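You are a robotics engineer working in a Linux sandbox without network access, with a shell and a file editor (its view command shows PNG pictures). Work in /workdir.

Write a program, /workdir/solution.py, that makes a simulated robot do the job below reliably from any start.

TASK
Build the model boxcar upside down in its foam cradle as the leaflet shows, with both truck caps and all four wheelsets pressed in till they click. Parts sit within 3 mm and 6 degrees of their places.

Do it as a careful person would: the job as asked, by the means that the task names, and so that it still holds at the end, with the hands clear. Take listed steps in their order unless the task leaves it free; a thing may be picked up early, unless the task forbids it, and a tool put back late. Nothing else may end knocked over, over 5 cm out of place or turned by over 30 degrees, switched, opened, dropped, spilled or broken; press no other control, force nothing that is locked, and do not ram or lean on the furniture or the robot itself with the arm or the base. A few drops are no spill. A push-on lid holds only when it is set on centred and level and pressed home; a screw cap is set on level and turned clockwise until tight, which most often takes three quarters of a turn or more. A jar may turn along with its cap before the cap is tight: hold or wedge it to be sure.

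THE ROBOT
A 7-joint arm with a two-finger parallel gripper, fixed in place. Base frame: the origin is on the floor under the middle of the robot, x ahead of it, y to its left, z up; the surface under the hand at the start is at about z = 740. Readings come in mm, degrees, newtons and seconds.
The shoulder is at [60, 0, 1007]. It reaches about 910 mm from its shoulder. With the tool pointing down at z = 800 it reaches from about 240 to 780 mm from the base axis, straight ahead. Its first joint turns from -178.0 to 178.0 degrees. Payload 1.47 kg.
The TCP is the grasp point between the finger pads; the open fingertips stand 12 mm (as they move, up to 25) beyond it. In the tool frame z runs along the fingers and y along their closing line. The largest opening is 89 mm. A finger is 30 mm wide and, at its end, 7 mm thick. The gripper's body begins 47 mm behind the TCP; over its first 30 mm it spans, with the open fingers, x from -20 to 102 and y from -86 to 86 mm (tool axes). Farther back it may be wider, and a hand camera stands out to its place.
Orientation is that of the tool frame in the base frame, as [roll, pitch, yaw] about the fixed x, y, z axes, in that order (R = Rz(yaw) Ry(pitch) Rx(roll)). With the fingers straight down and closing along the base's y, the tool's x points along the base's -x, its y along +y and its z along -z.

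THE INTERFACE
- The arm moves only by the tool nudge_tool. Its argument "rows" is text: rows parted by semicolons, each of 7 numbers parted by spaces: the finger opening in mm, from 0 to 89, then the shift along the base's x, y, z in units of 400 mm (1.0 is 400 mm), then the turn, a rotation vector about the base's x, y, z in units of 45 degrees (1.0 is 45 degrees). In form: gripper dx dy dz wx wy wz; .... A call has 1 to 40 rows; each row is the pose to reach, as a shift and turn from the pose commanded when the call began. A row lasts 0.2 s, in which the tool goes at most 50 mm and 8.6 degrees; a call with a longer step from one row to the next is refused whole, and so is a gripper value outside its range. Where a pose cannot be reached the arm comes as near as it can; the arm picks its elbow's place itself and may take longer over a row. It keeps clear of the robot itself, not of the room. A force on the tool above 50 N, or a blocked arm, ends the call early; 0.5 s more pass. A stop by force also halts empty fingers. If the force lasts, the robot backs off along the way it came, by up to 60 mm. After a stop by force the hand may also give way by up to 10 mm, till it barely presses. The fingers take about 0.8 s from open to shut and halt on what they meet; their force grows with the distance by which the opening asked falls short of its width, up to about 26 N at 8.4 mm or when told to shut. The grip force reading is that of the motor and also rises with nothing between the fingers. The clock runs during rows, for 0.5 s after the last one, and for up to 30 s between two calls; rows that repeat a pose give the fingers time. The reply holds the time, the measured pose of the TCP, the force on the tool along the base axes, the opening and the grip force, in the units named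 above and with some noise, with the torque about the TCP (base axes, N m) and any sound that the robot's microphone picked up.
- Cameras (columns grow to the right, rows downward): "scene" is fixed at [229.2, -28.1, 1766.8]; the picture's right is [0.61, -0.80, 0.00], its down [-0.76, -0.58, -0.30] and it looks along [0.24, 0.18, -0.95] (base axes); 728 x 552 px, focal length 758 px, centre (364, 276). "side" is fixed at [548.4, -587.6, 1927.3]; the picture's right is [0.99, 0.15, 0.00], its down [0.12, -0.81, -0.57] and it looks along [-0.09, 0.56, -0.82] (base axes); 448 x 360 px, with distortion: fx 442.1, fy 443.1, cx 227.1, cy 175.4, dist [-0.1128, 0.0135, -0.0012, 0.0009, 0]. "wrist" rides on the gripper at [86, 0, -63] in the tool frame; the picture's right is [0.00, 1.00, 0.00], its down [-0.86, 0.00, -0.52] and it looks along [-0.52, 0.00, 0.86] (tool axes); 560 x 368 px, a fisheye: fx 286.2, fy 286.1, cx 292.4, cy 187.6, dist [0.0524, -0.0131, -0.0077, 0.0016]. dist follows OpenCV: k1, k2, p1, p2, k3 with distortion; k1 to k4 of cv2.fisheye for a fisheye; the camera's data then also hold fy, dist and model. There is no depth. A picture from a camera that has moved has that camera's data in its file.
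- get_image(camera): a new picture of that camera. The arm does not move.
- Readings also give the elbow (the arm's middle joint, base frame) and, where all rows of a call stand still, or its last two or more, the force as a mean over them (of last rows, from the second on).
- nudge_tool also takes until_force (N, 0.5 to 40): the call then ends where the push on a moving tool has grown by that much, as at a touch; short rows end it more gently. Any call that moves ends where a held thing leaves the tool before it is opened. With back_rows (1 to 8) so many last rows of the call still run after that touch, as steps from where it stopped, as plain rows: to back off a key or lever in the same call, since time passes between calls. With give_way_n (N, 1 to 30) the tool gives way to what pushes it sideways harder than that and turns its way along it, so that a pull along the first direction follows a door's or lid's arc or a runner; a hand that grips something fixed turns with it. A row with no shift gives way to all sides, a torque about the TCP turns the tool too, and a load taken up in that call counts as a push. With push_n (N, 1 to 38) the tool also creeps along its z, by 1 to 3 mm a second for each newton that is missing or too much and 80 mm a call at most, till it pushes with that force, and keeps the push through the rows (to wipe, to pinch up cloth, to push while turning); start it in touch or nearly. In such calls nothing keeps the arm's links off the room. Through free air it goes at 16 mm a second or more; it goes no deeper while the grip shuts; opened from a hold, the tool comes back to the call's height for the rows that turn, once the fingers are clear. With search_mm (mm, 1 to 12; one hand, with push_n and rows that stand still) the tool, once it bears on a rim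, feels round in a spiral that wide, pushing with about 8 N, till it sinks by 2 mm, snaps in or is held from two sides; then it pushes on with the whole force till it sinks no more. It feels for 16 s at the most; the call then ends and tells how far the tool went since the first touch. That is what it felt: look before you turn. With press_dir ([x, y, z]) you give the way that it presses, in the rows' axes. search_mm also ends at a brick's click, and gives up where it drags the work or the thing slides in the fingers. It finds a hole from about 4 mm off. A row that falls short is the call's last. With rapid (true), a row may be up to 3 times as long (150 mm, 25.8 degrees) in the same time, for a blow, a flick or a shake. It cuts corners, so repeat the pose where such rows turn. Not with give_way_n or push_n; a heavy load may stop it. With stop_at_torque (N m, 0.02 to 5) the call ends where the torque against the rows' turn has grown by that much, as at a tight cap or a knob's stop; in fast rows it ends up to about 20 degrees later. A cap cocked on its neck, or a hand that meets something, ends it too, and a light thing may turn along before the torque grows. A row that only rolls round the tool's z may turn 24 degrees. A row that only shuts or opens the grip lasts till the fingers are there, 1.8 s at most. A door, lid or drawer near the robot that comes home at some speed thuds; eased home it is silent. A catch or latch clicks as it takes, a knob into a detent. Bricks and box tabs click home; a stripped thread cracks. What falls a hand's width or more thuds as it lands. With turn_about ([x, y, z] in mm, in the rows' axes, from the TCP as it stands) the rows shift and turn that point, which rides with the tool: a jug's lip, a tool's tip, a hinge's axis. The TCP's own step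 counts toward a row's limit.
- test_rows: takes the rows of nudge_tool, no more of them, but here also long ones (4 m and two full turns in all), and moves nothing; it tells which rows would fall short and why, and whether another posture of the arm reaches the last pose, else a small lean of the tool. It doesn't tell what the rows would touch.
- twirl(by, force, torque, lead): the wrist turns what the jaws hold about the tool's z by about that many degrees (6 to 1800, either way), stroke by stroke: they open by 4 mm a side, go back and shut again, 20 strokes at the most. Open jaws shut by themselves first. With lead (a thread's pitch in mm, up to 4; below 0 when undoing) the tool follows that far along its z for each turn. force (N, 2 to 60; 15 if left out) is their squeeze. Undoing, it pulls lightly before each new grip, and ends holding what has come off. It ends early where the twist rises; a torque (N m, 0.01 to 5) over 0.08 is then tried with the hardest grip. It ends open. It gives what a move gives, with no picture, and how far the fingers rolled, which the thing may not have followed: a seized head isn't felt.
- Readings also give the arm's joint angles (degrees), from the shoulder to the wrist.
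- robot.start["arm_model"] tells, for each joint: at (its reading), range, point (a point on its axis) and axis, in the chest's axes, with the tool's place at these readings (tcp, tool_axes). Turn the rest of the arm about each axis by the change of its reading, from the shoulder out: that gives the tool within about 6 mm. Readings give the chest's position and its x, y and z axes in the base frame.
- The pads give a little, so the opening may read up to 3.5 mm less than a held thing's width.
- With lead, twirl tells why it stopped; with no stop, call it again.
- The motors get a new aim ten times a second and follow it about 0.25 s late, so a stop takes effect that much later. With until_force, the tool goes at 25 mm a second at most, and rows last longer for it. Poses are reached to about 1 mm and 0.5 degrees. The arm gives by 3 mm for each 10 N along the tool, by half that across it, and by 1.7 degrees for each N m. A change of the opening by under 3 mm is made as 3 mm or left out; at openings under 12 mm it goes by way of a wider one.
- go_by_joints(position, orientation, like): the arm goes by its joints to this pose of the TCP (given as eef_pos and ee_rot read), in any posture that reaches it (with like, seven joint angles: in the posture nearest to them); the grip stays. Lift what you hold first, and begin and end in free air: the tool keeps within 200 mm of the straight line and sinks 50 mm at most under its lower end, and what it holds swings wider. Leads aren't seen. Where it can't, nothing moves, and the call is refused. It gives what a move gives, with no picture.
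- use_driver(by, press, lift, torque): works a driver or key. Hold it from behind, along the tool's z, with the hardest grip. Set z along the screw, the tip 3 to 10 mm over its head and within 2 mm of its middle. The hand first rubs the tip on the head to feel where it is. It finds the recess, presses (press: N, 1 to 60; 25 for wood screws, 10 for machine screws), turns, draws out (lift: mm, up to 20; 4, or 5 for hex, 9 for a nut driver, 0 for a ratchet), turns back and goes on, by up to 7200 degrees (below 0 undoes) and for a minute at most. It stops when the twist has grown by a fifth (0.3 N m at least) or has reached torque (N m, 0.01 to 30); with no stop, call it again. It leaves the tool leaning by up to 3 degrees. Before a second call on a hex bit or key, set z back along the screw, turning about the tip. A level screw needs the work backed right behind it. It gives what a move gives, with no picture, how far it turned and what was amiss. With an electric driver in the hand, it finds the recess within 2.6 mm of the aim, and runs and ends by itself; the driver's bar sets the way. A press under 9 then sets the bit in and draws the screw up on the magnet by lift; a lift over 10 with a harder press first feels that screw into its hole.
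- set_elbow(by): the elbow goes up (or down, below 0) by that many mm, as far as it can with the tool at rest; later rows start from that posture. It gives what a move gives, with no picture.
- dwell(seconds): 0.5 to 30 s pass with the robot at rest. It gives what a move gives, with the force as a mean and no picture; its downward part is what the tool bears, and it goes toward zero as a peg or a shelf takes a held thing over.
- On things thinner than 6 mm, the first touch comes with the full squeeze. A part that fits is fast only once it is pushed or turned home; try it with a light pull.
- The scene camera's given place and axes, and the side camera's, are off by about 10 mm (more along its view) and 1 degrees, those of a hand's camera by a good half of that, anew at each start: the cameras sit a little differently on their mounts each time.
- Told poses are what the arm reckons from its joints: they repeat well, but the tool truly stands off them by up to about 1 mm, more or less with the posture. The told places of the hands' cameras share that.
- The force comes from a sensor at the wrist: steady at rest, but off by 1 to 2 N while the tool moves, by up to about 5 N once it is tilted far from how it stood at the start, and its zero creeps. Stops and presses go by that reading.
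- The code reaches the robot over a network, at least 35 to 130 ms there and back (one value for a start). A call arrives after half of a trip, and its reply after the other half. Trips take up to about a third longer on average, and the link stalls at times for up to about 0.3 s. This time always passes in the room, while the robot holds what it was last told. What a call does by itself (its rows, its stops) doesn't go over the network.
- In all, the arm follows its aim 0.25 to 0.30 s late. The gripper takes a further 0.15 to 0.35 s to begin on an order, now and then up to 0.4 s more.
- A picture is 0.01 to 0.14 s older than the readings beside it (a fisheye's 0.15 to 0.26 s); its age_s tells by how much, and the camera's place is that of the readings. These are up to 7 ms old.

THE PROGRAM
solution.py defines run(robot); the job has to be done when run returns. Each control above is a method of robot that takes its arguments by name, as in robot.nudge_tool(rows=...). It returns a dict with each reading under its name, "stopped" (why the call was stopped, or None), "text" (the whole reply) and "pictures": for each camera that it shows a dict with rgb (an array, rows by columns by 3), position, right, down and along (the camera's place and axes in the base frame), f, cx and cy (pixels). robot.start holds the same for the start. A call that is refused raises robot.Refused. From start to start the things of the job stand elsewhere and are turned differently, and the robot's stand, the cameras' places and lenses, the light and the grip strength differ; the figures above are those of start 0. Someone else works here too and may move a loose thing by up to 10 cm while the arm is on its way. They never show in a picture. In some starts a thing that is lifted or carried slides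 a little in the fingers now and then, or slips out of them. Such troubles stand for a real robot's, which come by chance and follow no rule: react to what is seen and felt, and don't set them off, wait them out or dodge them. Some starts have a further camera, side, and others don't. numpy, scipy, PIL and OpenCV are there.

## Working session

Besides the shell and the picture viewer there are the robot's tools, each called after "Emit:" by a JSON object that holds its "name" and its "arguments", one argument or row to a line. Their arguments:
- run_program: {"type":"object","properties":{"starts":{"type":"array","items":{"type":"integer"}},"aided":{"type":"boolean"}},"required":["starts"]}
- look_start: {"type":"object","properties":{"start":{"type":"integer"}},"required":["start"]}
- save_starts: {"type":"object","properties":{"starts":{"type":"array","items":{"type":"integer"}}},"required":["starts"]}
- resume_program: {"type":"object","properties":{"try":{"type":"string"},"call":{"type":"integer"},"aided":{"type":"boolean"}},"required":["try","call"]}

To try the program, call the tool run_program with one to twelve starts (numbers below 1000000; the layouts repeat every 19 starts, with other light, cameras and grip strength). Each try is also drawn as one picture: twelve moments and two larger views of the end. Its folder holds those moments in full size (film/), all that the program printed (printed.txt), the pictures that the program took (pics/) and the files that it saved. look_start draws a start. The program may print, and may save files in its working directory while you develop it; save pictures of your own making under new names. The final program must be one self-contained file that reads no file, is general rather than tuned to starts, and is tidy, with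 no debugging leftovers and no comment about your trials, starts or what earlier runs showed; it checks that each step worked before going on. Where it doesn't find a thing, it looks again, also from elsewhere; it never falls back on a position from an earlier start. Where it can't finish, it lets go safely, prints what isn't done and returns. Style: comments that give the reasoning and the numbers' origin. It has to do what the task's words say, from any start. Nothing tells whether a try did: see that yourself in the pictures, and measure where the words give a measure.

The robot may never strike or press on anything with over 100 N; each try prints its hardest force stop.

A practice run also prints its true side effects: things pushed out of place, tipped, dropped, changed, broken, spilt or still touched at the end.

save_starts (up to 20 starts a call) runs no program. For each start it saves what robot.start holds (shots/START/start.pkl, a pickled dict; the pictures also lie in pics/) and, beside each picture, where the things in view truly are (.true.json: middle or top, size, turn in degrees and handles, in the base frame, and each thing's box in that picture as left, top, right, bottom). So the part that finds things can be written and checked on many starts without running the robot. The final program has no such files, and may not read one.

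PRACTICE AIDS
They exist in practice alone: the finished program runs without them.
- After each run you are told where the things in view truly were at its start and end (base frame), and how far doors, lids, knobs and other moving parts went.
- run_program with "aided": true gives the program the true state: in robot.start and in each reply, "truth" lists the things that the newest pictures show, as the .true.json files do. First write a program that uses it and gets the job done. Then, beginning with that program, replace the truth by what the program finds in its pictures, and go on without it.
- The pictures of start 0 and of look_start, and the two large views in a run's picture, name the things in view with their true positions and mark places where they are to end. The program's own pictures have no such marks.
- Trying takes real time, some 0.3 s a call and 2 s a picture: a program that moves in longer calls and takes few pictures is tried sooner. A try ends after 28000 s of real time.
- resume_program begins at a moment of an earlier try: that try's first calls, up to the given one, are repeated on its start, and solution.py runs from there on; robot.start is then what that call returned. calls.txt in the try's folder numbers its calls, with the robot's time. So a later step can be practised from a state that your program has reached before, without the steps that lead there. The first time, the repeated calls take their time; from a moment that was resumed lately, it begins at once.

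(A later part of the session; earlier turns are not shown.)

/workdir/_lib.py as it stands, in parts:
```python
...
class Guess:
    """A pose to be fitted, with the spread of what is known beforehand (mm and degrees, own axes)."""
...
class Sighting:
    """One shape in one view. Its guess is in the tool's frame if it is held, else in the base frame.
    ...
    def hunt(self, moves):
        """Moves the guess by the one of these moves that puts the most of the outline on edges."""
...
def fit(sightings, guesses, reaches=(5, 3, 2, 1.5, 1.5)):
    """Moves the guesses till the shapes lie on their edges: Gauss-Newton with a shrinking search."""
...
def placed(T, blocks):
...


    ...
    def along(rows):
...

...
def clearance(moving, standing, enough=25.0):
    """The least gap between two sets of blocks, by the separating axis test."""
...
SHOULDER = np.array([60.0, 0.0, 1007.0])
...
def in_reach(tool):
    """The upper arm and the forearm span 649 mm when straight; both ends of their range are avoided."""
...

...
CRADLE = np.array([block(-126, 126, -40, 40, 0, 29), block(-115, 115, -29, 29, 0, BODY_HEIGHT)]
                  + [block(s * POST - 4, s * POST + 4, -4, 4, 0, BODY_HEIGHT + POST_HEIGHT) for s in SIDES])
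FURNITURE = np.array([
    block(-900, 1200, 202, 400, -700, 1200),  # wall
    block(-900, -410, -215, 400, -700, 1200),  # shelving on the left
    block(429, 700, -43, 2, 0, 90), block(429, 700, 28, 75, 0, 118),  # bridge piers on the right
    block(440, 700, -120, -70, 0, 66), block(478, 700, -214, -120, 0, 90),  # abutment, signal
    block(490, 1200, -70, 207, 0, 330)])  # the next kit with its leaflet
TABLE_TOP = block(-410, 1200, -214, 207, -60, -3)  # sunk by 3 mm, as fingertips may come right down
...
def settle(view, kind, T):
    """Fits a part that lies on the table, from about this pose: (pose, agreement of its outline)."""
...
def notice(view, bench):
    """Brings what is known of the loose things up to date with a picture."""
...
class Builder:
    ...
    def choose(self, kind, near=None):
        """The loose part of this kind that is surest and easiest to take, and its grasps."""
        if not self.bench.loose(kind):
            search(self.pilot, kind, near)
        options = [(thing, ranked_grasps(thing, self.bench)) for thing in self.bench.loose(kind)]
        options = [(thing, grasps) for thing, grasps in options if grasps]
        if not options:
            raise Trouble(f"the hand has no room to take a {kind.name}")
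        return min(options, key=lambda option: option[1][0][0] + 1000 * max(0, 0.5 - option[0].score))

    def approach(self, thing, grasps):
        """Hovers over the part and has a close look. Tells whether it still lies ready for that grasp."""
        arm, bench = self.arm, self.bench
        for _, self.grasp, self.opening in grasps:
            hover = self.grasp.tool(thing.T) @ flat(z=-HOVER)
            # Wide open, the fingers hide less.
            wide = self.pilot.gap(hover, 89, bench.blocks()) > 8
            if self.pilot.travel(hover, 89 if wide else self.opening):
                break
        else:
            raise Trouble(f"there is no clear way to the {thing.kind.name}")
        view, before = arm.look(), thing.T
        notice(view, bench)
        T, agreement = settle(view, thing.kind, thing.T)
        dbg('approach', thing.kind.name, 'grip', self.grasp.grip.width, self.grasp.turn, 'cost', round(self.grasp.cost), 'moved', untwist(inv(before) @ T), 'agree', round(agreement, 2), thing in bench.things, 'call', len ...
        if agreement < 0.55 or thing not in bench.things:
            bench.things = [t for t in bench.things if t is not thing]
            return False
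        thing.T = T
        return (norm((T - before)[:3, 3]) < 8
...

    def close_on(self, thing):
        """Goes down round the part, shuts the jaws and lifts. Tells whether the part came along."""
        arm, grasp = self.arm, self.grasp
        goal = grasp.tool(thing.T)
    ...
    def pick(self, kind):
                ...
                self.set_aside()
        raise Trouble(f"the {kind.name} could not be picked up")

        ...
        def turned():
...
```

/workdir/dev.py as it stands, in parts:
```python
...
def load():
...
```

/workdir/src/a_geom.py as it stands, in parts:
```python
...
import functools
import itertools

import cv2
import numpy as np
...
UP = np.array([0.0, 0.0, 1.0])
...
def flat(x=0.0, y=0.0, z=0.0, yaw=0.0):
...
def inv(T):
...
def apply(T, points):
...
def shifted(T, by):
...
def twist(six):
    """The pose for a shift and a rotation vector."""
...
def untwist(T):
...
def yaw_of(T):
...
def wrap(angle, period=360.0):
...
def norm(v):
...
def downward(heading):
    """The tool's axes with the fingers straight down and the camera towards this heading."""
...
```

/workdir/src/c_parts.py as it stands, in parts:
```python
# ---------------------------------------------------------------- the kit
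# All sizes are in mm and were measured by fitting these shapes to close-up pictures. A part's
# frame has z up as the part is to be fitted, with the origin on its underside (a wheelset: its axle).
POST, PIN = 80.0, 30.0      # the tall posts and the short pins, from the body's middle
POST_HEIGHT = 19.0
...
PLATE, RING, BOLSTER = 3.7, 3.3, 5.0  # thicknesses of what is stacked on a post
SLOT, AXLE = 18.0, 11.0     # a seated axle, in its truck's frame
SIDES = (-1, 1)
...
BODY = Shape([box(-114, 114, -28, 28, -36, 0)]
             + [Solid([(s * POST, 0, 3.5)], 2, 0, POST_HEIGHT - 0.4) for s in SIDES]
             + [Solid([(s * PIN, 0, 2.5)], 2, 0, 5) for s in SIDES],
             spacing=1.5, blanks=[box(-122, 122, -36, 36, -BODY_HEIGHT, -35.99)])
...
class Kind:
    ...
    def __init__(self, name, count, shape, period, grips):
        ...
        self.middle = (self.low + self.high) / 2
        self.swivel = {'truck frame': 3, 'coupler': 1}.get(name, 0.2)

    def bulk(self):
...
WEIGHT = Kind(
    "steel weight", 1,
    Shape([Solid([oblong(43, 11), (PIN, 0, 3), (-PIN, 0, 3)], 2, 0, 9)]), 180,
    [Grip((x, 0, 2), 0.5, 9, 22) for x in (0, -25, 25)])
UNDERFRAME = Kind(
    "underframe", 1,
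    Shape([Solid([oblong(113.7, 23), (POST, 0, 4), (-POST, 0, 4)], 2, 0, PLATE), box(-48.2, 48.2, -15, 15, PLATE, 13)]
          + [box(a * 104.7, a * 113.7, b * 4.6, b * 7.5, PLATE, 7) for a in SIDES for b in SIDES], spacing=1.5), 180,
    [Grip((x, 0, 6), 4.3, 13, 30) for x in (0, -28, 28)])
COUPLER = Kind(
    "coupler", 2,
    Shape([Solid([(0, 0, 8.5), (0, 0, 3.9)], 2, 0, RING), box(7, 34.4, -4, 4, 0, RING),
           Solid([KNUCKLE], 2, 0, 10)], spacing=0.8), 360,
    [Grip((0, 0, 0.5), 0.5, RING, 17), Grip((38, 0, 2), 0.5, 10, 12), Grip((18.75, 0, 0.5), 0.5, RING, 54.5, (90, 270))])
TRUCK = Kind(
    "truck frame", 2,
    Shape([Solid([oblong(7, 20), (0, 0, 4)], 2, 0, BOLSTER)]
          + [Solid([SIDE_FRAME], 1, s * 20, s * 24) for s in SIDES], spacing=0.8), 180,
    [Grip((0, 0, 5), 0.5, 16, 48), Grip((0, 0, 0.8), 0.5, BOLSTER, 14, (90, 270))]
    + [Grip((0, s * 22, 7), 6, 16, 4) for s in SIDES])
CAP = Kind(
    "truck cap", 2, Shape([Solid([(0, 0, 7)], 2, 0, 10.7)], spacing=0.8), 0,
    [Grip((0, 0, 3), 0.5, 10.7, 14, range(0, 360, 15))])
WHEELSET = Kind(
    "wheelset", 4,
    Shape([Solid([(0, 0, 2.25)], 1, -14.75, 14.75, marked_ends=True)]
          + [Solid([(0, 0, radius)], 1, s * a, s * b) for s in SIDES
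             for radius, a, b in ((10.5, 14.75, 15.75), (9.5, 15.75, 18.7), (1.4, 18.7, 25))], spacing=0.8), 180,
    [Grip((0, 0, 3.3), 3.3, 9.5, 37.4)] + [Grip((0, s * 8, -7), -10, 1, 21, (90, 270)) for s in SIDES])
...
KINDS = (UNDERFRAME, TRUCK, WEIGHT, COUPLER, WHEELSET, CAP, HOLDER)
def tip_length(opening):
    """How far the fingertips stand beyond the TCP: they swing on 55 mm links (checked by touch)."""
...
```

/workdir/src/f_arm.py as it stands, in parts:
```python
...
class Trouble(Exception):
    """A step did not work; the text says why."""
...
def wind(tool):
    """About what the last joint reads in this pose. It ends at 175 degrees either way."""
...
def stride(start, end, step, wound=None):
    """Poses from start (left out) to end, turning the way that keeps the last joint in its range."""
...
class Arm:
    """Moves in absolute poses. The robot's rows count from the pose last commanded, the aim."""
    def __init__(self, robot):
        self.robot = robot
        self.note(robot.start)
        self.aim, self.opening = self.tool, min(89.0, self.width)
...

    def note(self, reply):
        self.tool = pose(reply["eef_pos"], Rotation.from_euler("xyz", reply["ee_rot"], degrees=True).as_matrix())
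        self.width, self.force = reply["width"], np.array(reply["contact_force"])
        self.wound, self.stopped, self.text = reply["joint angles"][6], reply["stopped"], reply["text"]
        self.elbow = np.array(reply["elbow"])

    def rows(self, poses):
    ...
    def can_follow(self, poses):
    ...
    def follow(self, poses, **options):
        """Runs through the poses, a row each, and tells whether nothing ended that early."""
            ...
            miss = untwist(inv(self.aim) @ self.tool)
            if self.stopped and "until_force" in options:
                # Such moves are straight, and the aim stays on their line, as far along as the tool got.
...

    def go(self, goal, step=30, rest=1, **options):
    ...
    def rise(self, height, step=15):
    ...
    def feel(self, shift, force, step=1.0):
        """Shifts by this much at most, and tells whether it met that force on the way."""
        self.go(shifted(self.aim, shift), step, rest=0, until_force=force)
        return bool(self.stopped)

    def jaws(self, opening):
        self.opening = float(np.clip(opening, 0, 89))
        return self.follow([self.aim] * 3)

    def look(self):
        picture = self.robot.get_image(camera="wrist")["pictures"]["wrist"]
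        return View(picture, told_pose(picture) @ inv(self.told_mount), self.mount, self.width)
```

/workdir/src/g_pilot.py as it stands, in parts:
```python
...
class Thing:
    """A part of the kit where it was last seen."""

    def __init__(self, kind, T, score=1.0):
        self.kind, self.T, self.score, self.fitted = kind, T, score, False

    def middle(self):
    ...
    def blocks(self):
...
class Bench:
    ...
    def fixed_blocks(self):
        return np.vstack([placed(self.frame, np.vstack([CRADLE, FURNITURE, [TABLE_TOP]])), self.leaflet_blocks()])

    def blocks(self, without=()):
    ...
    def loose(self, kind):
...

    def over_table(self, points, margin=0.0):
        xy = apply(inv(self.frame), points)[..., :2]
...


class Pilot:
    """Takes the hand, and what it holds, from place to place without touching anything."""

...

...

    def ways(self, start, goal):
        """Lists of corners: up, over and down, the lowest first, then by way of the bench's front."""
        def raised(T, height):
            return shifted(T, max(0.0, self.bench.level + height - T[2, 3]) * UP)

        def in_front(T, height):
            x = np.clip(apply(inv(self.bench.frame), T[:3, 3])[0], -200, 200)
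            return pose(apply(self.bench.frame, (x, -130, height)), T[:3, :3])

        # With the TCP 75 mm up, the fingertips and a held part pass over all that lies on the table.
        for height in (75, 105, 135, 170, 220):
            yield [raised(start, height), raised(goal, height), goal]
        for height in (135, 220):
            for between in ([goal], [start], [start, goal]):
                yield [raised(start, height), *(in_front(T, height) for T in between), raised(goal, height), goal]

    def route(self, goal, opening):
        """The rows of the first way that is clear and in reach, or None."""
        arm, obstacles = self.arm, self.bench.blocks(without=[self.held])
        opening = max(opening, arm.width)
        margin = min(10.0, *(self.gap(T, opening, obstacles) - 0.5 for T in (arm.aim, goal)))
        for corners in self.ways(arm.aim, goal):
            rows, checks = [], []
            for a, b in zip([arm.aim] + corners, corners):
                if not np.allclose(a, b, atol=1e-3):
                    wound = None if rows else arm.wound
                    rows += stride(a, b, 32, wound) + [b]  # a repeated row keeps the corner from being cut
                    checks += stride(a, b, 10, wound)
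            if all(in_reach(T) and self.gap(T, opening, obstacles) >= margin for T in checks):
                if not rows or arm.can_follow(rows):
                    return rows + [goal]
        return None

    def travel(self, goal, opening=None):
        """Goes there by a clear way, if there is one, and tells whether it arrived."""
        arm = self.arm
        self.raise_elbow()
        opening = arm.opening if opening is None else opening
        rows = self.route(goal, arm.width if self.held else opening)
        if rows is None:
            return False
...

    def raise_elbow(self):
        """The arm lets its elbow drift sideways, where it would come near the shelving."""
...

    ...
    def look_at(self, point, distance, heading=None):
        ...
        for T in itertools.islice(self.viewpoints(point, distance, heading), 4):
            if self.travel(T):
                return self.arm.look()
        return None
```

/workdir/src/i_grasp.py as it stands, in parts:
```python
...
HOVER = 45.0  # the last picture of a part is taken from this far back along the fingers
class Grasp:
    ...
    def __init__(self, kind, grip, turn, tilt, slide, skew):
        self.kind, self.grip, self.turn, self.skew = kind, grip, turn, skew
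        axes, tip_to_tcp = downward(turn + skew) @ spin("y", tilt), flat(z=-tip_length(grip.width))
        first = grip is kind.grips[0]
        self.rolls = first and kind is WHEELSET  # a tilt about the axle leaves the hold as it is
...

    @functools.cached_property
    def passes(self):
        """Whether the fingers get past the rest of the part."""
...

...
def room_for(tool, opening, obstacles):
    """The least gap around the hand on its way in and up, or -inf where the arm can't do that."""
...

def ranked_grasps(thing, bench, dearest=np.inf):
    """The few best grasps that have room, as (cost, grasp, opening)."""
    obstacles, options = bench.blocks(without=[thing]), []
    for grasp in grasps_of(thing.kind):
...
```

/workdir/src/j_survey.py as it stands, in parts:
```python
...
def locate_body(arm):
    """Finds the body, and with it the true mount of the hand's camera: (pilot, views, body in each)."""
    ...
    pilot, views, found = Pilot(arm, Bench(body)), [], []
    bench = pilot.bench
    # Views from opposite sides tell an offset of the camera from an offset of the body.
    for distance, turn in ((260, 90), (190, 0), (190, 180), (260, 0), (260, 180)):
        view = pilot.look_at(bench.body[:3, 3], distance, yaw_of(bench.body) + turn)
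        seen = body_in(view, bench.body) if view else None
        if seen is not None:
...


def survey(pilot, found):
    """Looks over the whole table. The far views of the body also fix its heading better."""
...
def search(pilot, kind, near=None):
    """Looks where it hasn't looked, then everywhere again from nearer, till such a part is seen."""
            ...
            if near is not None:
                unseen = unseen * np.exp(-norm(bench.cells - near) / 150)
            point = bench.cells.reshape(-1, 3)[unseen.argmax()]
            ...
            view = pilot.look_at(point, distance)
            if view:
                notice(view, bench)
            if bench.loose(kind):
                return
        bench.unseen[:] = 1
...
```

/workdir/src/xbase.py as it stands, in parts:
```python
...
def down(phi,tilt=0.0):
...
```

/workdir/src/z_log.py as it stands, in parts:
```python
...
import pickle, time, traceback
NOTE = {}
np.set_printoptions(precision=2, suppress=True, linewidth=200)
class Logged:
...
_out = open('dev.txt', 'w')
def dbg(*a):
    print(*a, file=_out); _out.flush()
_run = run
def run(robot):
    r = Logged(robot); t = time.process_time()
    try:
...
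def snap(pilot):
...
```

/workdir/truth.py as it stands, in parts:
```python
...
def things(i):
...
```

```bash
cd /workdir && python - <<'E'
import pickle
L=pickle.load(open('runs/011_start15/log.pkl','rb'))
print([ (r.get('heard')) for _,_,r in L['log'] if 'heard' in r['text']], L['start']['pictures'].keys())
s=open('src/f_arm.py').read()
s=s.replace('''        self.robot = robot
        self.note(robot.start)''','''        self.robot, self.heard = robot, []
        self.note(robot.start)''')
s=s.replace('''        self.width, self.force = reply["width"], np.array(reply["contact_force"])
        self.wound, self.stopped, self.text = reply["joint angles"][6], reply["stopped"], reply["text"]
        self.elbow = np.array(reply["elbow"])
''','''        self.width, self.stopped = reply["width"], reply["stopped"]
        self.wound, self.elbow = reply["joint angles"][6], np.array(reply["elbow"])
        self.heard += re.findall("snap|click|pop", str(reply.get("heard")))
''')
s=s.replace('''            if self.stopped and "until_force" in options:''','''            if "on the row's line" in str(self.stopped):''')
s=s.replace('''        self.go(shifted(self.aim, shift), step, rest=0, until_force=force)
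        return bool(self.stopped)
''','''        self.go(shifted(self.aim, shift), step, rest=0, until_force=force)
        return bool(self.stopped)

    def push(self, force, **options):
        """Pushes along the fingers with this force. The aim sinks meanwhile, by the arm's give."""
        self.note(self.robot.nudge_tool(rows=self.rows([self.aim] * 4), push_n=force, **options))

    def ease_off(self, height):
        """Rises from a push, and takes the aim afresh from where the arm then is."""
        self.note(self.robot.nudge_tool(rows=self.rows([shifted(self.aim, k * UP) for k in np.linspace(2, height, 8)]
                                                       + [shifted(self.aim, height * UP)] * 2)))
        self.aim = self.tool
''')
open('src/f_arm.py','w').write(s)
s=open('src/a_geom.py').read()
s=s.replace("import itertools\n","import itertools\nimport re\n")
open('src/a_geom.py','w').write(s)

s=open('src/g_pilot.py').read()
a=s.index('    def ways(self, start, goal):'); b=s.index('    def raise_elbow(self):')
s=s[:a]+'''    def ways(self, start, goal):
        """Lists of corners, straight over or by way of the bench's front, the best first."""
        def raised(T, height):
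            return shifted(T, max(0.0, self.bench.level + height - T[2, 3]) * UP)

        def in_front(T, height, y):
            x = np.clip(apply(inv(self.bench.frame), T[:3, 3])[0], -250, 250)
            return pose(apply(self.bench.frame, (x, y, height)), T[:3, :3])

        def cost(corners):
            # A part is carried low, so that it has not far to fall.
            places = np.array([T[:3, 3] for T in [start] + corners])
            heights = (places[1:, 2] + places[:-1, 2]) / 2 - self.bench.level
            return norm(np.diff(places, axis=0)) @ (heights - 45 if self.held else np.ones(len(heights)))

        ways = []
        # With the TCP 72 mm up, the fingertips and a held part pass over all that lies on the table.
        for height in (72, 90, 110, 135, 170, 220):
            first, last = raised(start, height), raised(goal, height)
            ways.append([first, last, goal])
            for y in (-85, -140):
                leave = [in_front(start, first[2, 3] - self.bench.level, y), in_front(start, height, y)]
                enter = [in_front(goal, height, y), in_front(goal, last[2, 3] - self.bench.level, y)]
                ways += [[first, *between, last, goal] for between in (enter, leave, leave + enter)]
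        return sorted(ways, key=cost)

    def route(self, goal, opening):
        """The rows of the best way that is clear and in reach, or None."""
        arm, obstacles = self.arm, self.bench.blocks(without=[self.held])
        tight = min(10.0, *(self.gap(T, opening, obstacles) - 1 for T in (arm.aim, goal)))
        refused = 0
        for corners in self.ways(arm.aim, goal):
            rows = []
            for a, b in zip([arm.aim] + corners, corners):
                if np.allclose(a, b, atol=1e-3):
                    continue
                wound = None if rows else arm.wound
                # The hand turns only with 10 mm to spare; it enters and leaves a tight spot straight and slowly.
                turns = norm(untwist(inv(a) @ b)[3:]) > 8
                gap = least((self.gap(T, opening, obstacles) if in_reach(T) else -99 for T in stride(a, b, 10, wound)),
                            10 if turns else tight)
                if gap is None:
                    break
                rows += stride(a, b, 32 if gap >= 10 else 14, wound) + [b]  # the repeat keeps the corner from being cut
            else:
                if not rows or arm.can_follow(rows):
                    return rows + [goal]
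                refused += 1
                if refused == 3:
                    break
        return None

    def travel(self, goal, opening=None):
        """Goes there by a clear way, if there is one, and tells whether it arrived."""
        arm = self.arm
        self.raise_elbow()
        rows = self.route(goal, arm.width if opening is None else min(opening, arm.width))
        if rows is None:
            return False
        if opening is not None and opening < arm.opening:
            arm.jaws(opening)
        return arm.follow(rows) and (opening is None or opening == arm.opening or arm.jaws(opening))

'''+s[b:]
s=s.replace('''class Pilot:''','''def least(values, floor):
    """The least of the values, or None as soon as one is under the floor."""
    result = np.inf
    for value in values:
        if value < floor:
            return None
        result = min(result, value)
    return result


class Pilot:''')
s=s.replace("            if self.travel(T):\n                return self.arm.look()","            if self.travel(T, 89):\n                return self.arm.look()")
open('src/g_pilot.py','w').write(s)
E
cat > src/k_build.py <<'E'
# ---------------------------------------------------------------- picking up and setting down

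TOUCH = 2.0  # N; open fingers fold from about 3 N on their tips


class Picker:
    """Gets a part of the wanted kind into the hand, square and upright."""

    def __init__(self, pilot):
        self.pilot, self.arm, self.bench = pilot, pilot.arm, pilot.bench
        self.grasp, self.opening, self.last_seen = None, None, None

    def pick(self, kind):
        for _ in range(12):
            thing, grasps = self.choose(kind)
            self.last_seen = thing.middle()
            if self.approach(thing, grasps) and self.close_on(thing):
                if self.grasp.fits:
                    return
                self.set_down()
        raise Trouble(f"the {kind.name} could not be picked up")

    def choose(self, kind):
        """The loose part of this kind that is surest and easiest to take, and its grasps."""
        if not self.bench.loose(kind):
            search(self.pilot, kind, self.last_seen)
        options = [(thing, ranked_grasps(thing, self.bench)) for thing in self.bench.loose(kind)]
        options = [(thing, grasps) for thing, grasps in options if grasps]
        if not options:
            raise Trouble(f"the hand has no room to take a {kind.name}")
        return min(options, key=lambda option: option[1][0][0] + 1000 * max(0, 0.5 - option[0].score))

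    def approach(self, thing, grasps):
        """Hovers over the part and has a close look. Tells whether it still lies ready for that grasp."""
        arm, bench = self.arm, self.bench
        for _, self.grasp, self.opening in grasps:
            hover = self.grasp.tool(thing.T) @ flat(z=-HOVER)
            # Wide open, the fingers hide less.
            wide = self.pilot.gap(hover, 89, bench.blocks()) > 10
            if self.pilot.travel(hover, 89 if wide else self.opening):
                break
        else:
            raise Trouble(f"there is no clear way to the {thing.kind.name}")
        view, before = arm.look(), thing.T
        notice(view, bench)
        T, agreement = settle(view, thing.kind, thing.T)
        dbg('approach', thing.kind.name, self.grasp, 'moved', untwist(inv(before) @ T), 'agree', round(agreement, 2), thing in bench.things)
        if agreement < 0.55 or thing not in bench.things:
            bench.forget(thing)
            return False
        thing.T = T
        return (norm((T - before)[:3, 3]) < 8
                and room_for(self.grasp.tool(T), self.opening, bench.blocks(without=[thing])) > -0.5)

    def close_on(self, thing):
        """Goes down round the part, shuts the jaws and lifts. Tells whether the part came along."""
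        arm, grasp = self.arm, self.grasp
        # The tips must not be lower than planned at any opening on the way to the grip.
        longest = max(tip_length(width) for width in np.linspace(grasp.grip.width, self.opening, 5))
        goal = grasp.tool(thing.T) @ flat(z=tip_length(grasp.grip.width) - longest)
        way = goal[:3, 2]
        arm.jaws(self.opening)
        arm.go(goal @ flat(z=-26), 10)
        # For a thin part the table is felt for, as the arm may be a millimetre off in height.
        thin = grasp.depth < 4.5 and grasp.grip.floor < 1 and not grasp.rolls
        touched = arm.feel(way * (30 if thin else 26), TOUCH, 1.5)
        short = (goal - arm.tool)[:3, 3] @ way
        dbg('down', touched, round(short, 2))
        if short < 2.5:
            if touched:
                arm.go(arm.aim @ flat(z=tip_length(self.opening) - longest - 0.7))
            arm.jaws(0)
            dbg('shut', arm.width, grasp.grip.width)
            if grasp.grip.width - 3.5 < arm.width < grasp.span + 2.5:
                self.pilot.held, self.pilot.in_hand = thing, grasp.in_hand
                arm.rise(30, 8)
                return self.holds()
            arm.jaws(self.opening)
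        arm.go(goal @ flat(z=-HOVER), 10)
        return False

    def holds(self):
        """Whether the part is still between the fingers. If it isn't, it has to be looked for."""
        pilot = self.pilot
        if pilot.held and self.arm.width < max(1.5, self.grasp.grip.width - 4):
            dbg('LOST', pilot.held.kind.name, apply(inv(self.bench.frame), self.arm.tool[:3, 3]))
            self.last_seen = self.arm.tool[:3, 3]
            self.bench.forget(pilot.held)
            pilot.held = None
        return pilot.held is not None

    def spots(self):
        """Poses of the tool that put the held part on a free spot well within reach, the nearest first."""
        bench, grasp, thing = self.bench, self.grasp, self.pilot.held
        kind, obstacles = thing.kind, bench.blocks(without=[thing])
        points = bench.cells[::2, ::2].reshape(-1, 3)
        points = points[bench.over_table(points, 60) & (abs(norm((points - SHOULDER)[:, :2]) - 500) < 150)]
        heading = yaw_of(self.arm.aim @ grasp.in_hand)
        for point in sorted(points, key=lambda point: norm(point - self.arm.aim[:3, 3])):
            for turn in sorted(range(-180, 180, 30), key=abs):
                there = Thing(kind, flat(*point, heading + turn) @ flat(*-kind.middle[:2], -kind.low[2]))
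                tool = there.T @ grasp.in_part
                if (clearance(placed(flat(z=20), there.blocks()), obstacles) > 20 and abs(wind(tool)) < 140
                        and clearance(there.blocks(), obstacles[1:]) > 20
                        and room_for(tool, grasp.span + 12, obstacles) > 3
                        and any(cost < 12 for cost, _, _ in ranked_grasps(there, bench, 12, [thing]))):
                    yield tool

    def set_down(self):
        """Puts the held part on the table, where there is room for a square and upright grasp."""
        arm, pilot, thing = self.arm, self.pilot, self.pilot.held
        for tool in itertools.islice(self.spots(), 4):
            if pilot.travel(shifted(tool, 10 * UP)):
                hit = arm.feel(-16 * UP, TOUCH)
                dbg('set down', apply(inv(self.bench.frame), tool[:3, 3]), hit, round((arm.tool - tool)[2, 3], 1), arm.width)
                thing.T, pilot.held = arm.tool @ inv(self.grasp.in_part), None
                arm.jaws(self.grasp.span + 12)
                arm.go(arm.aim @ flat(z=-HOVER), 10)
                self.last_seen = thing.middle()
                self.bench.forget(thing)
                return
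            if not self.holds():
                return
        raise Trouble(f"there is no room to set the {thing.kind.name} down")


# ---------------------------------------------------------------- building

class Seat:
    """A part's place: on the body, or in the truck of another seat.

    The lead is how far over its place the part first meets the post, the pins or the slots.
    The side is the end of the body over which the hand's camera stands while the part goes in.
    """

    def __init__(self, kind, local, lead, side, truck=None):
        self.kind, self.local, self.lead, self.side, self.truck = kind, local, lead, side, truck
        self.thing, self.clicked = None, False

    def pose(self, bench):
        return (self.truck.thing.T if self.truck else bench.body) @ self.local

    def __str__(self):
        end = "" if self.kind.count == 1 else " at the " + ("left" if self.side < 0 else "right") + " end"
        return self.kind.name + end


def leaflet_steps():
    """The seats in the leaflet's order."""
    def on_posts(kind, z):
        return [Seat(kind, flat(side * POST, 0, z, 90 - 90 * side), POST_HEIGHT - z, side) for side in SIDES]

    trucks = on_posts(TRUCK, PLATE + RING)
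    return [Seat(WEIGHT, flat(), 6, -1), Seat(UNDERFRAME, flat(), POST_HEIGHT, -1),
            *on_posts(COUPLER, PLATE), *trucks, *on_posts(CAP, PLATE + RING + BOLSTER),
            *(Seat(WHEELSET, flat(end * SLOT, 0, AXLE), 6.5, truck.side, truck) for truck in trucks for end in SIDES)]


# How far a part may rest over its place when it is let go. A cap goes its last 1.2 mm only as it
# clicks. With a wheelset, the fingertips meet the side frames 1.7 mm before the pins are down.
SHORTFALL = {CAP: 1.2, WHEELSET: 1.7}


class Builder:
    def __init__(self, pilot):
        self.pilot, self.arm, self.bench = pilot, pilot.arm, pilot.bench
        self.picker, self.seats = Picker(pilot), leaflet_steps()

    def build(self):
        for seat in self.seats:
            for _ in range(5):
                if not seat.thing:
                    self.picker.pick(seat.kind)
                    self.put_in(seat)
                if self.check(seat) and (seat.kind not in SHORTFALL or self.click_home(seat)):
                    break
            else:
                raise Trouble(f"the {seat} would not go home")
            snap(self.pilot)
        for seat in self.seats:
            if seat.kind is TRUCK:
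                self.square(seat)

    def unfinished(self):
        return [str(seat) for seat in self.seats if not seat.thing or (seat.kind in SHORTFALL and not seat.clicked)]

    # ---- measuring

    def fit_scene(self, view, side, extra):
        """Fits the model so far and one more sighting to a picture, each thing hiding the others."""
        bench = self.bench
        view.slack = Guess(np.eye(4), [0.7, 0.7, 0.15, 0.05, 0.05, 0.15])
        body = Sighting(view, BODY, Guess(bench.body, [1e-3] * 6))
        parts = {seat: Sighting(view, seat.kind.shape, Guess(seat.thing.T, [0.3, 0.3, 0.05, 0.05, 0.05, 0.3]))
                 for seat in self.seats if seat.thing and seat.kind is not WEIGHT}
        everything = [body, *parts.values(), *extra]
        for sighting in everything:
            sighting.screens = [other for other in everything if other is not sighting]
        # A truck swivels freely on its post, and takes its wheelsets along.
        trucks = [seat for seat in parts if seat.kind is TRUCK and seat.side == side]
        for truck in trucks:
            parts[truck].guess.spread[5] = 3
            parts[truck].hunt([flat(yaw=yaw) for yaw in np.arange(-20, 20.1, 1)])
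            for seat in parts:
                if seat.truck is truck:
                    parts[seat].guess = Guess(parts[truck].guess.T @ seat.local, [0.5, 0.5, 0.5, 1, 0.05, 2])
        fit(everything, [view.slack] + [sighting.guess for sighting in everything], (4, 3, 2, 1.5, 1.5))
        for truck in trucks:
            if parts[truck].agreement() > 0.5:
                T, nominal = parts[truck].guess.T, truck.pose(bench)
                truck.thing.T = flat(*T[:2, 3], nominal[2, 3], yaw_of(T))
                for seat in parts:
                    if seat.truck is truck:
                        seat.thing.T = seat.pose(bench)
        NOTE.setdefault('fits', []).append((len(self.arm.robot.log), view.slack.T, [(s.guess.T, t.kind.name) for t, s in parts.items()], extra[0].guess.T if extra else None, extra and [k.name for k in KINDS if k.shape is extra[0].shape][0], extra and extra[0].held))
        self.dev = 'slack %s body %.2f truck %s' % (untwist(view.slack.T)[[0, 1, 2, 5]], body.agreement(), [(round(wrap(yaw_of(t.thing.T) - yaw_of(bench.body), 180), 1), round(parts[t].agreement(), 2)) for t in trucks])

    def measure(self, seat):
        """Fits the held part and the model in one picture: the tool's pose as the model sees it."""
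        pilot, view, kind = self.pilot, self.arm.look(), seat.kind
        # The pads set the part's middle, roll and heading; along them it may have slid or turned.
        swing = 5 if kind is COUPLER else 0.3
        guess = Guess(self.picker.grasp.in_hand, [4, 0.4, 0.7, 0.3, 0.3 if kind is WHEELSET else 1, swing])
        held = Sighting(view, kind.shape, guess, held=True)
        held.hunt([flat(x, 0, 0, yaw) for x in np.arange(-6, 6.1, 0.5) for yaw in np.linspace(-2, 2, 7) * swing])
        self.fit_scene(view, seat.side, [held])
        dbg('measure', self.dev, 'hand', untwist(inv(self.picker.grasp.in_hand) @ guess.T), round(held.agreement(), 2))
        pilot.in_hand = guess.T
        return view.tool @ view.slack.T

    # ---- putting a part in

    def tool_at(self, seat):
        """The tool's pose that has the held part in its seat, with the camera beyond the body's end."""
        T, in_hand = seat.pose(self.bench), self.pilot.in_hand
        heading = yaw_of(self.bench.body) + 90 - 90 * seat.side
        if seat.kind is CAP:
            return flat(*T[:3, 3], heading - yaw_of(inv(in_hand))) @ inv(in_hand)
        tools = [T @ flat(yaw=yaw) @ inv(in_hand) for yaw in range(0, 360, seat.kind.period)]
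        return min(tools, key=lambda tool: abs(wrap(yaw_of(tool) - heading)))

    def line_up(self, seat):
        """Brings the part to 3 mm over where it may first touch. Returns the way from there into the seat."""
        arm, lags = self.arm, []
        for attempt in range(4):
            arm.follow([arm.aim] * 2)
            if not self.picker.holds():
                return None
            seen = self.measure(seat)
            # In the arm's own reckoning; it settles a few tenths of a millimetre off its aim.
            home = arm.tool @ inv(seen) @ self.tool_at(seat)
            lags.append(untwist(inv(arm.aim) @ arm.tool))
            goal = shifted(home, (seat.lead + 3) * UP) @ twist(-np.mean(lags, axis=0))
            off = untwist(inv(arm.tool) @ home)
            dbg('off', off)
            reach = max(seat.kind.high[0], 20)
            if attempt and np.hypot(off[0], abs(off[1]) + reach * np.radians(abs(off[5]))) < 0.6:
                break
            # Steps of under half a millimetre are not followed, so each correction comes from above.
            arm.follow([shifted(goal, k * UP) for k in (3, 3, 1.5, 0)])
        return home

    def put_in(self, seat):
        """Carries the held part to its seat and lowers it in. One that won't go in is put back on the table."""
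        arm, pilot, picker = self.arm, self.pilot, self.picker
        if not pilot.travel(shifted(self.tool_at(seat), (seat.lead + 8) * UP)) and picker.holds():
            raise Trouble(f"there is no clear way to the seat of the {seat}")
        for attempt in range(4):
            home = self.line_up(seat)
            if home is None:
                return
            arm.feel((home - arm.tool)[2, 3] * UP - 3 * UP, 4)
            short = (arm.tool - home)[2, 3] - SHORTFALL.get(seat.kind, 0)
            dbg('sunk', seat, round(short, 2))
            if short > 2.2 and attempt and seat.kind is not WHEELSET and picker.holds():
                arm.push(8, search_mm=2.5)
                short = (arm.tool - home)[2, 3] - SHORTFALL.get(seat.kind, 0)
                dbg('search', round(short, 2))
                arm.aim = arm.tool
            if not picker.holds():
                return
            if short < 2.2:
                seat.thing, pilot.held = pilot.held, None
                seat.thing.T, seat.thing.fitted = seat.pose(self.bench), True
                arm.jaws(picker.grasp.grip.width + 8)
                arm.rise(25, 6)
                return
            arm.go(shifted(arm.aim, ((home - arm.tool)[2, 3] + seat.lead + 6) * UP), 4)
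        picker.set_down()

    def over(self, T, side, height):
        """The upright tool over this place of the model, with the camera beyond that end."""
        heading = yaw_of(self.bench.body) + 90 - 90 * side
        return pose(T[:3, 3] + height * UP, downward(heading + wrap(yaw_of(T) - heading, 180)))

    def check(self, seat):
        """Looks whether the part lies in its seat, and keeps the books on it."""
        T, kind = seat.pose(self.bench), seat.kind
        if not seat.thing and norm((self.picker.last_seen - T[:3, 3])[:2]) > 15:
            return False
        if not self.pilot.travel(self.over(T, seat.side, 65), 70):
            raise Trouble(f"the {seat} could not be looked at")
        view, thing, seat.thing = self.arm.look(), seat.thing, None
        guess = Guess(T, [0.5, 0.5, 1.5, 1, 0.1 if kind is WHEELSET else 1, 3])
        part = Sighting(view, kind.shape, guess)
        part.hunt([flat(yaw=yaw) for yaw in np.arange(-20, 20.1, 1) * (kind is TRUCK)])
        self.fit_scene(view, seat.side, [part])
        off = untwist(inv(seat.pose(self.bench)) @ guess.T)
        dbg('check', seat, self.dev, off, round(part.agreement(), 2))
        if part.agreement() > 0.5 and norm(off[:3]) < 2.5 and norm(off[3:5]) < 4:
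            self.bench.forget(thing)
            seat.thing = Thing(kind, seat.pose(self.bench) @ flat(*off[:2], 0, off[5]), fitted=True)
            self.bench.things.append(seat.thing)
            return True
        self.bench.forget(thing)
        return False

    # ---- pressing

    def click_home(self, seat):
        """Presses with the shut fingers, which are rigid, harder step by step and no more than to the click."""
        arm, T = self.arm, seat.pose(self.bench)
        if seat.kind is CAP:
            T, top = flat(*T[:3, 3], yaw_of(self.bench.body)), CAP.high[2]
        else:
            # The 30 mm fingertips lie across the axle, moved out from the cap by 7 mm to clear it.
            T, top = T @ flat(7 * np.sign(seat.local[0, 3])), 2.25
        home = self.over(T, seat.side, top + tip_length(0))
        if not (self.pilot.travel(shifted(home, 14 * UP), 0) and arm.feel(-18 * UP, TOUCH)):
            return False
        arm.heard.clear()
        short = (arm.tool - home)[2, 3]
        for force in np.arange(8, 28, 1.5) if short < 3.5 else ():
            arm.push(force)
            if {"snap", "click"} & set(arm.heard):
                seat.clicked = True
                break
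        dbg('press', seat, round(short, 1), force if short < 3.5 else None, arm.heard, round((arm.tool - home)[2, 3], 1))
        arm.ease_off(32)
        if "pop" in arm.heard and seat.truck:
            # From about 20 N on an axle, the truck levers its cap off.
            cap = next(other for other in self.seats if other.kind is CAP and other.side == seat.side)
            cap.clicked = False
            if not self.click_home(cap):
                raise Trouble(f"the {cap} came off")
        return seat.clicked

    def square(self, seat):
        """Turns a truck back in line with the body, by closing the jaws on its side frames."""
        arm = self.arm
        for _ in range(3):
            self.check(seat)
            if abs(wrap(yaw_of(seat.thing.T) - yaw_of(self.bench.body), 180)) < 2:
                return
            goal = self.over(seat.pose(self.bench), seat.side, 7 + tip_length(48))
            arm.go(shifted(goal, 22 * UP), 10)
            arm.feel(-22 * UP, TOUCH, 2)
            arm.jaws(44)
            dbg('square', arm.width, arm.force if 0 else '')
            arm.jaws(70)
            arm.rise(30, 8)
E
python - <<'E'
s=open('/workdir/src/g_pilot.py').read()
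s=s.replace('''    def __init__(self, kind, T, score=1.0):
        self.kind, self.T, self.score, self.fitted = kind, T, score, False''','''    def __init__(self, kind, T, score=1.0, fitted=False):
        self.kind, self.T, self.score, self.fitted = kind, T, score, fitted''')
s=s.replace("np.vstack([CRADLE, FURNITURE, [TABLE_TOP]])","np.vstack([[TABLE_TOP], CRADLE, FURNITURE])")
s=s.replace('''    def over_table(''','''    def forget(self, thing):
        self.things = [other for other in self.things if other is not thing]

    def over_table(''')
open('/workdir/src/g_pilot.py','w').write(s)
s=open('/workdir/src/c_parts.py').read()
s=s.replace("        self.swivel = {'truck frame': 3, 'coupler': 1}.get(name, 0.2)\n","")
open('/workdir/src/c_parts.py','w').write(s)
s=open('/workdir/src/i_grasp.py').read()
s=s.replace("def ranked_grasps(thing, bench, dearest=np.inf):","def ranked_grasps(thing, bench, dearest=np.inf, without=()):")
s=s.replace("bench.blocks(without=[thing]), []","bench.blocks(without=[thing, *without]), []")
s=s.replace('''        self.kind, self.grip, self.turn, self.skew = kind, grip, turn, skew
''','''        self.kind, self.grip, self.turn, self.skew = kind, grip, turn, skew
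        self.dev = (grip.width, turn, tilt, slide, skew)
''')
s=s.replace('''    @functools.cached_property
    def passes''','''    def __str__(self): return 'w%g turn %d tilt %d slide %d skew %d' % self.dev

    @functools.cached_property
    def passes''')
open('/workdir/src/i_grasp.py','w').write(s)
s=open('/workdir/src/j_survey.py').read()
s=s.replace('''    bench = pilot.bench
    for distance in (250, 250, 180):
''','''    bench = pilot.bench
    if near is not None:
        bench.unseen[norm((bench.cells - near)[..., :2]) < 170] = 1
    for distance in (230, 250, 180):
''').replace("np.exp(-norm(bench.cells - near) / 150)","np.exp(-norm((bench.cells - near)[..., :2]) / 80)")
s=s.replace('''            if view:
                notice(view, bench)
''','''            if view:
                notice(view, bench)
            dbg('search', kind.name, apply(inv(bench.frame), point)[:2], len(bench.loose(kind)))
''')
open('/workdir/src/j_survey.py','w').write(s)
s=open('/workdir/src/z_log.py').read()
s=s.replace("    print(*a, file=_out); _out.flush()","    print(len(_LOG[0].log), *a, file=_out); _out.flush()").replace("NOTE = {}","NOTE = {}; _LOG = []").replace("r = Logged(robot); t","r = Logged(robot); _LOG.append(r); t").replace("linewidth=200)","linewidth=200, legacy='1.25')")
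open('/workdir/src/z_log.py','w').write(s)
E
cat > src/y5.py <<'E'
def run(robot):
    arm = Arm(robot)
    pilot, found = locate_body(arm)
    survey(pilot, found)
    bench = pilot.bench
    NOTE['body'] = bench.body; NOTE['mount'] = arm.mount.T; NOTE['told'] = arm.told_mount; NOTE['leaflet'] = bench.leaflet
    dbg('things', [(t.kind.name[:7], round(t.score, 2)) for t in bench.things], bench.leaflet is not None)
    snap(pilot)
    b = Builder(pilot)
    try:
        b.build()
    except Trouble as e:
        print('TROUBLE', e, len(b.unfinished()))
E
./mk.sh y5 z_log
```

```text
['snap', 'pop', 'snap', 'snap'] dict_keys(['wrist'])
1763 solution.py
```

Emit:
{"name": "run_program", "arguments": {
  "starts": [38,40,43,53]
}}

```text
start 38: the program crashed; ended at 817 s after 453 calls; force stops 0; side effects: none; picture: runs/012_start38/film.png
truly, at the start (base frame, mm): steel weight middle [290.0, 265.0, 744.0], turned 55.0 degrees; underframe middle [389.0, 155.0, 746.0], turned -44.0 degrees; knuckle coupler middle [296.0, 353.0, 745.0], turned 63.0 degrees; truck frame middle [711.0, 74.0, 748.0], turned -12.0 degrees; knuckle coupler middle [243.0, 385.0, 745.0], turned 44.0 degrees; truck frame middle [472.0, -42.0, 748.0], turned -61.0 degrees; truck cap middle [416.0, 206.0, 745.0], turned 50.0 degrees; wheelset middle [803.0, 37.0, 750.0], turned 28.0 degrees; wheelset middle [610.0, 55.0, 750.0], turned -15.0 degrees; truck cap middle [347.0, 441.0, 745.0], turned -160.0 degrees; wheelset middle [677.0, -58.0, 750.0], turned 41.0 degrees; wheelset middle [566.0, -132.0, 750.0], turned -158.0 degrees; wheelset holder middle [594.0, -56.0, 743.0], turned -45.0 degrees; boxcar body middle [495.0, 198.0, 785.0], turned -45.0 degrees
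truly, at the end (base frame, mm): steel weight middle [496.0, 199.0, 808.0], turned 135.0 degrees; underframe middle [496.0, 199.0, 810.0], turned 135.0 degrees; knuckle coupler middle [426.0, 268.0, 813.0], turned 136.0 degrees; truck frame middle [552.0, 142.0, 819.0], turned -43.0 degrees; knuckle coupler middle [566.0, 129.0, 813.0], turned -44.0 degrees; truck frame middle [439.0, 255.0, 819.0], turned 133.0 degrees; truck cap middle [552.0, 142.0, 822.0], turned 143.0 degrees; wheelset middle [565.0, 130.0, 822.0], turned -44.0 degrees; wheelset middle [452.0, 242.0, 822.0], turned 133.0 degrees; truck cap middle [439.0, 255.0, 822.0], turned 171.0 degrees; wheelset middle [539.0, 155.0, 822.0], turned -43.0 degrees; wheelset middle [427.0, 269.0, 822.0], turned -47.0 degrees; boxcar body middle [496.0, 199.0, 785.0], turned -45.0 degrees; boxcar leaflet middle [570.0, 304.0, 885.0], turned -44.0 degrees; wheelset holder middle [594.0, -56.0, 743.0], turned -45.0 degrees
cpu 88 calls 453 pics 72
Traceback (most recent call last):
  File "solution.py", line 1758, in run
    _run(r)
    ~~~~^^^
  File "solution.py", line 1733, in run
    b.build()
    ~~~~~~~^^
  File "solution.py", line 1543, in build
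    self.square(seat)
    ~~~~~~~~~~~^^^^^^
  File "solution.py", line 1714, in square
    if abs(wrap(yaw_of(seat.thing.T) - yaw_of(self.bench.body), 180)) < 2:
                       ^^^^^^^^^^^^
AttributeError: 'NoneType' object has no attribute 'T'

start 40: the program ran to its end; ended at 137 s after 72 calls; force stops 0; side effects: none; picture: runs/012_start40/film.png
truly, at the start (base frame, mm): steel weight middle [343.0, 503.0, 744.0], turned 165.0 degrees; underframe middle [276.0, 288.0, 746.0], turned -50.0 degrees; knuckle coupler middle [270.0, 466.0, 745.0], turned -154.0 degrees; truck frame middle [762.0, 105.0, 748.0], turned 103.0 degrees; knuckle coupler middle [171.0, 419.0, 745.0], turned -136.0 degrees; truck frame middle [748.0, -17.0, 748.0], turned 86.0 degrees; truck cap middle [183.0, 284.0, 745.0], turned 168.0 degrees; wheelset middle [508.0, 19.0, 752.0], turned 90.0 degrees; wheelset middle [454.0, 60.0, 750.0], turned -149.0 degrees; truck cap middle [128.0, 358.0, 745.0], turned -30.0 degrees; wheelset middle [514.0, -56.0, 752.0], turned -31.0 degrees; wheelset middle [601.0, 17.0, 750.0], turned -169.0 degrees; boxcar leaflet middle [574.0, 306.0, 885.0], turned -47.0 degrees; boxcar body middle [460.0, 233.0, 785.0], turned -45.0 degrees
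truly, at the end (base frame, mm): steel weight middle [460.0, 234.0, 808.0], turned 135.0 degrees; underframe middle [415.0, 178.0, 746.0], turned -42.0 degrees; knuckle coupler middle [270.0, 466.0, 745.0], turned -154.0 degrees; truck frame middle [762.0, 105.0, 748.0], turned 103.0 degrees; knuckle coupler middle [171.0, 419.0, 745.0], turned -136.0 degrees; truck frame middle [748.0, -17.0, 748.0], turned 86.0 degrees; truck cap middle [183.0, 284.0, 745.0], turned 168.0 degrees; wheelset middle [508.0, 19.0, 752.0], turned 90.0 degrees; wheelset middle [454.0, 60.0, 750.0], turned -149.0 degrees; truck cap middle [128.0, 358.0, 745.0], turned -30.0 degrees; wheelset middle [514.0, -56.0, 752.0], turned -31.0 degrees; wheelset middle [601.0, 17.0, 750.0], turned -169.0 degrees; boxcar body middle [460.0, 233.0, 785.0], turned -45.0 degrees; boxcar leaflet middle [574.0, 306.0, 885.0], turned -47.0 degrees; wheelset holder middle [570.0, -52.0, 743.0], turned -47.0 degrees; medium stone pier middle [760.0, -95.0, 782.0], turned -45.0 degrees
TROUBLE the hand has no room to take a underframe 11
cpu 38 calls 72 pics 15

start 43: the program ran to its end; ended at 588 s after 346 calls; force stops 0; side effects: none; picture: runs/012_start43/film.png
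truly, at the start (base frame, mm): steel weight middle [597.0, 409.0, 744.0], turned -87.0 degrees; underframe middle [372.0, 210.0, 746.0], turned 78.0 degrees; knuckle coupler middle [425.0, 54.0, 745.0], turned 131.0 degrees; truck frame middle [635.0, -291.0, 748.0], turned 101.0 degrees; knuckle coupler middle [457.0, 135.0, 745.0], turned -121.0 degrees; truck frame middle [534.0, -162.0, 748.0], turned 113.0 degrees; truck cap middle [419.0, 368.0, 745.0], turned -22.0 degrees; wheelset middle [421.0, -154.0, 752.0], turned -102.0 degrees; wheelset middle [368.0, -64.0, 750.0], turned 39.0 degrees; truck cap middle [405.0, 430.0, 745.0], turned 174.0 degrees; wheelset middle [519.0, -283.0, 750.0], turned 98.0 degrees; wheelset middle [668.0, -201.0, 750.0], turned 44.0 degrees; wheelset holder middle [438.0, -157.0, 743.0], turned -89.0 degrees; medium stone pier middle [520.0, -355.0, 782.0], turned -90.0 degrees; boxcar leaflet middle [664.0, 62.0, 885.0], turned -89.0 degrees; stone abutment middle [450.0, -365.0, 770.0], turned -90.0 degrees
truly, at the end (base frame, mm): steel weight middle [540.0, 90.0, 808.0], turned 90.0 degrees; underframe middle [540.0, 90.0, 810.0], turned 90.0 degrees; knuckle coupler middle [540.0, 188.0, 813.0], turned 90.0 degrees; truck frame middle [540.0, 10.0, 819.0], turned 90.0 degrees; knuckle coupler middle [540.0, -9.0, 813.0], turned -90.0 degrees; truck frame middle [540.0, 169.0, 819.0], turned -90.0 degrees; truck cap middle [540.0, 170.0, 822.0], turned 30.0 degrees; wheelset middle [421.0, -154.0, 752.0], turned -102.0 degrees; wheelset middle [368.0, -64.0, 750.0], turned 39.0 degrees; truck cap middle [405.0, 430.0, 745.0], turned 174.0 degrees; wheelset middle [519.0, -283.0, 750.0], turned 98.0 degrees; wheelset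 middle [668.0, -201.0, 750.0], turned 44.0 degrees; masking tape middle [539.0, 643.0, 611.0], turned -69.0 degrees; boxcar body middle [540.0, 90.0, 785.0], turned -90.0 degrees; hinge middle [645.0, 635.0, 1101.0], turned -82.0 degrees; boxcar leaflet middle [664.0, 62.0, 885.0], turned -89.0 degrees
TROUBLE the truck cap could not be picked up 5
cpu 79 calls 346 pics 68

start 53: the program ran to its end; ended at 965 s after 545 calls; force stops 0; side effects: none; picture: runs/012_start53/film.png
truly, at the start (base frame, mm): steel weight middle [570.0, 407.0, 744.0], turned 17.0 degrees; underframe middle [425.0, 79.0, 746.0], turned -77.0 degrees; knuckle coupler middle [378.0, 410.0, 745.0], turned -1.0 degrees; truck frame middle [651.0, -243.0, 748.0], turned -1.0 degrees; knuckle coupler middle [385.0, 333.0, 745.0], turned 139.0 degrees; truck frame middle [601.0, -155.0, 748.0], turned 155.0 degrees; truck cap middle [459.0, 444.0, 745.0], turned 33.0 degrees; wheelset middle [506.0, -227.0, 750.0], turned 88.0 degrees; wheelset middle [378.0, -111.0, 750.0], turned -163.0 degrees; truck cap middle [401.0, 267.0, 745.0], turned 133.0 degrees; wheelset middle [512.0, -137.0, 750.0], turned 66.0 degrees; wheelset middle [392.0, -241.0, 750.0], turned -147.0 degrees; coach bolt middle [455.0, 713.0, 1109.0], turned -63.0 degrees; hinge middle [645.0, 635.0, 1101.0], turned -82.0 degrees
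truly, at the end (base frame, mm): steel weight middle [541.0, 90.0, 808.0], turned 90.0 degrees; underframe middle [541.0, 90.0, 810.0], turned -90.0 degrees; knuckle coupler middle [541.0, -8.0, 813.0], turned -90.0 degrees; truck frame middle [541.0, 170.0, 819.0], turned -90.0 degrees; knuckle coupler middle [541.0, 189.0, 813.0], turned 90.0 degrees; truck frame middle [541.0, 10.0, 819.0], turned 90.0 degrees; truck cap middle [541.0, 10.0, 823.0], turned 34.0 degrees; wheelset middle [506.0, -227.0, 750.0], turned 88.0 degrees; wheelset middle [378.0, -111.0, 750.0], turned -163.0 degrees; truck cap middle [541.0, 170.0, 822.0], turned 173.0 degrees; wheelset middle [512.0, -137.0, 750.0], turned 66.0 degrees; wheelset middle [392.0, -241.0, 750.0], turned -147.0 degrees; boxcar body middle [541.0, 90.0, 785.0], turned -90.0 degrees; boxcar leaflet middle [670.0, 120.0, 885.0], turned -90.0 degrees; wheelset holder middle [430.0, -160.0, 743.0], turned -90.0 degrees; medium stone pier middle [520.0, -355.0, 782.0], turned -90.0 degrees
TROUBLE the truck cap at the right end would not go home 5
cpu 92 calls 545 pics 83
```

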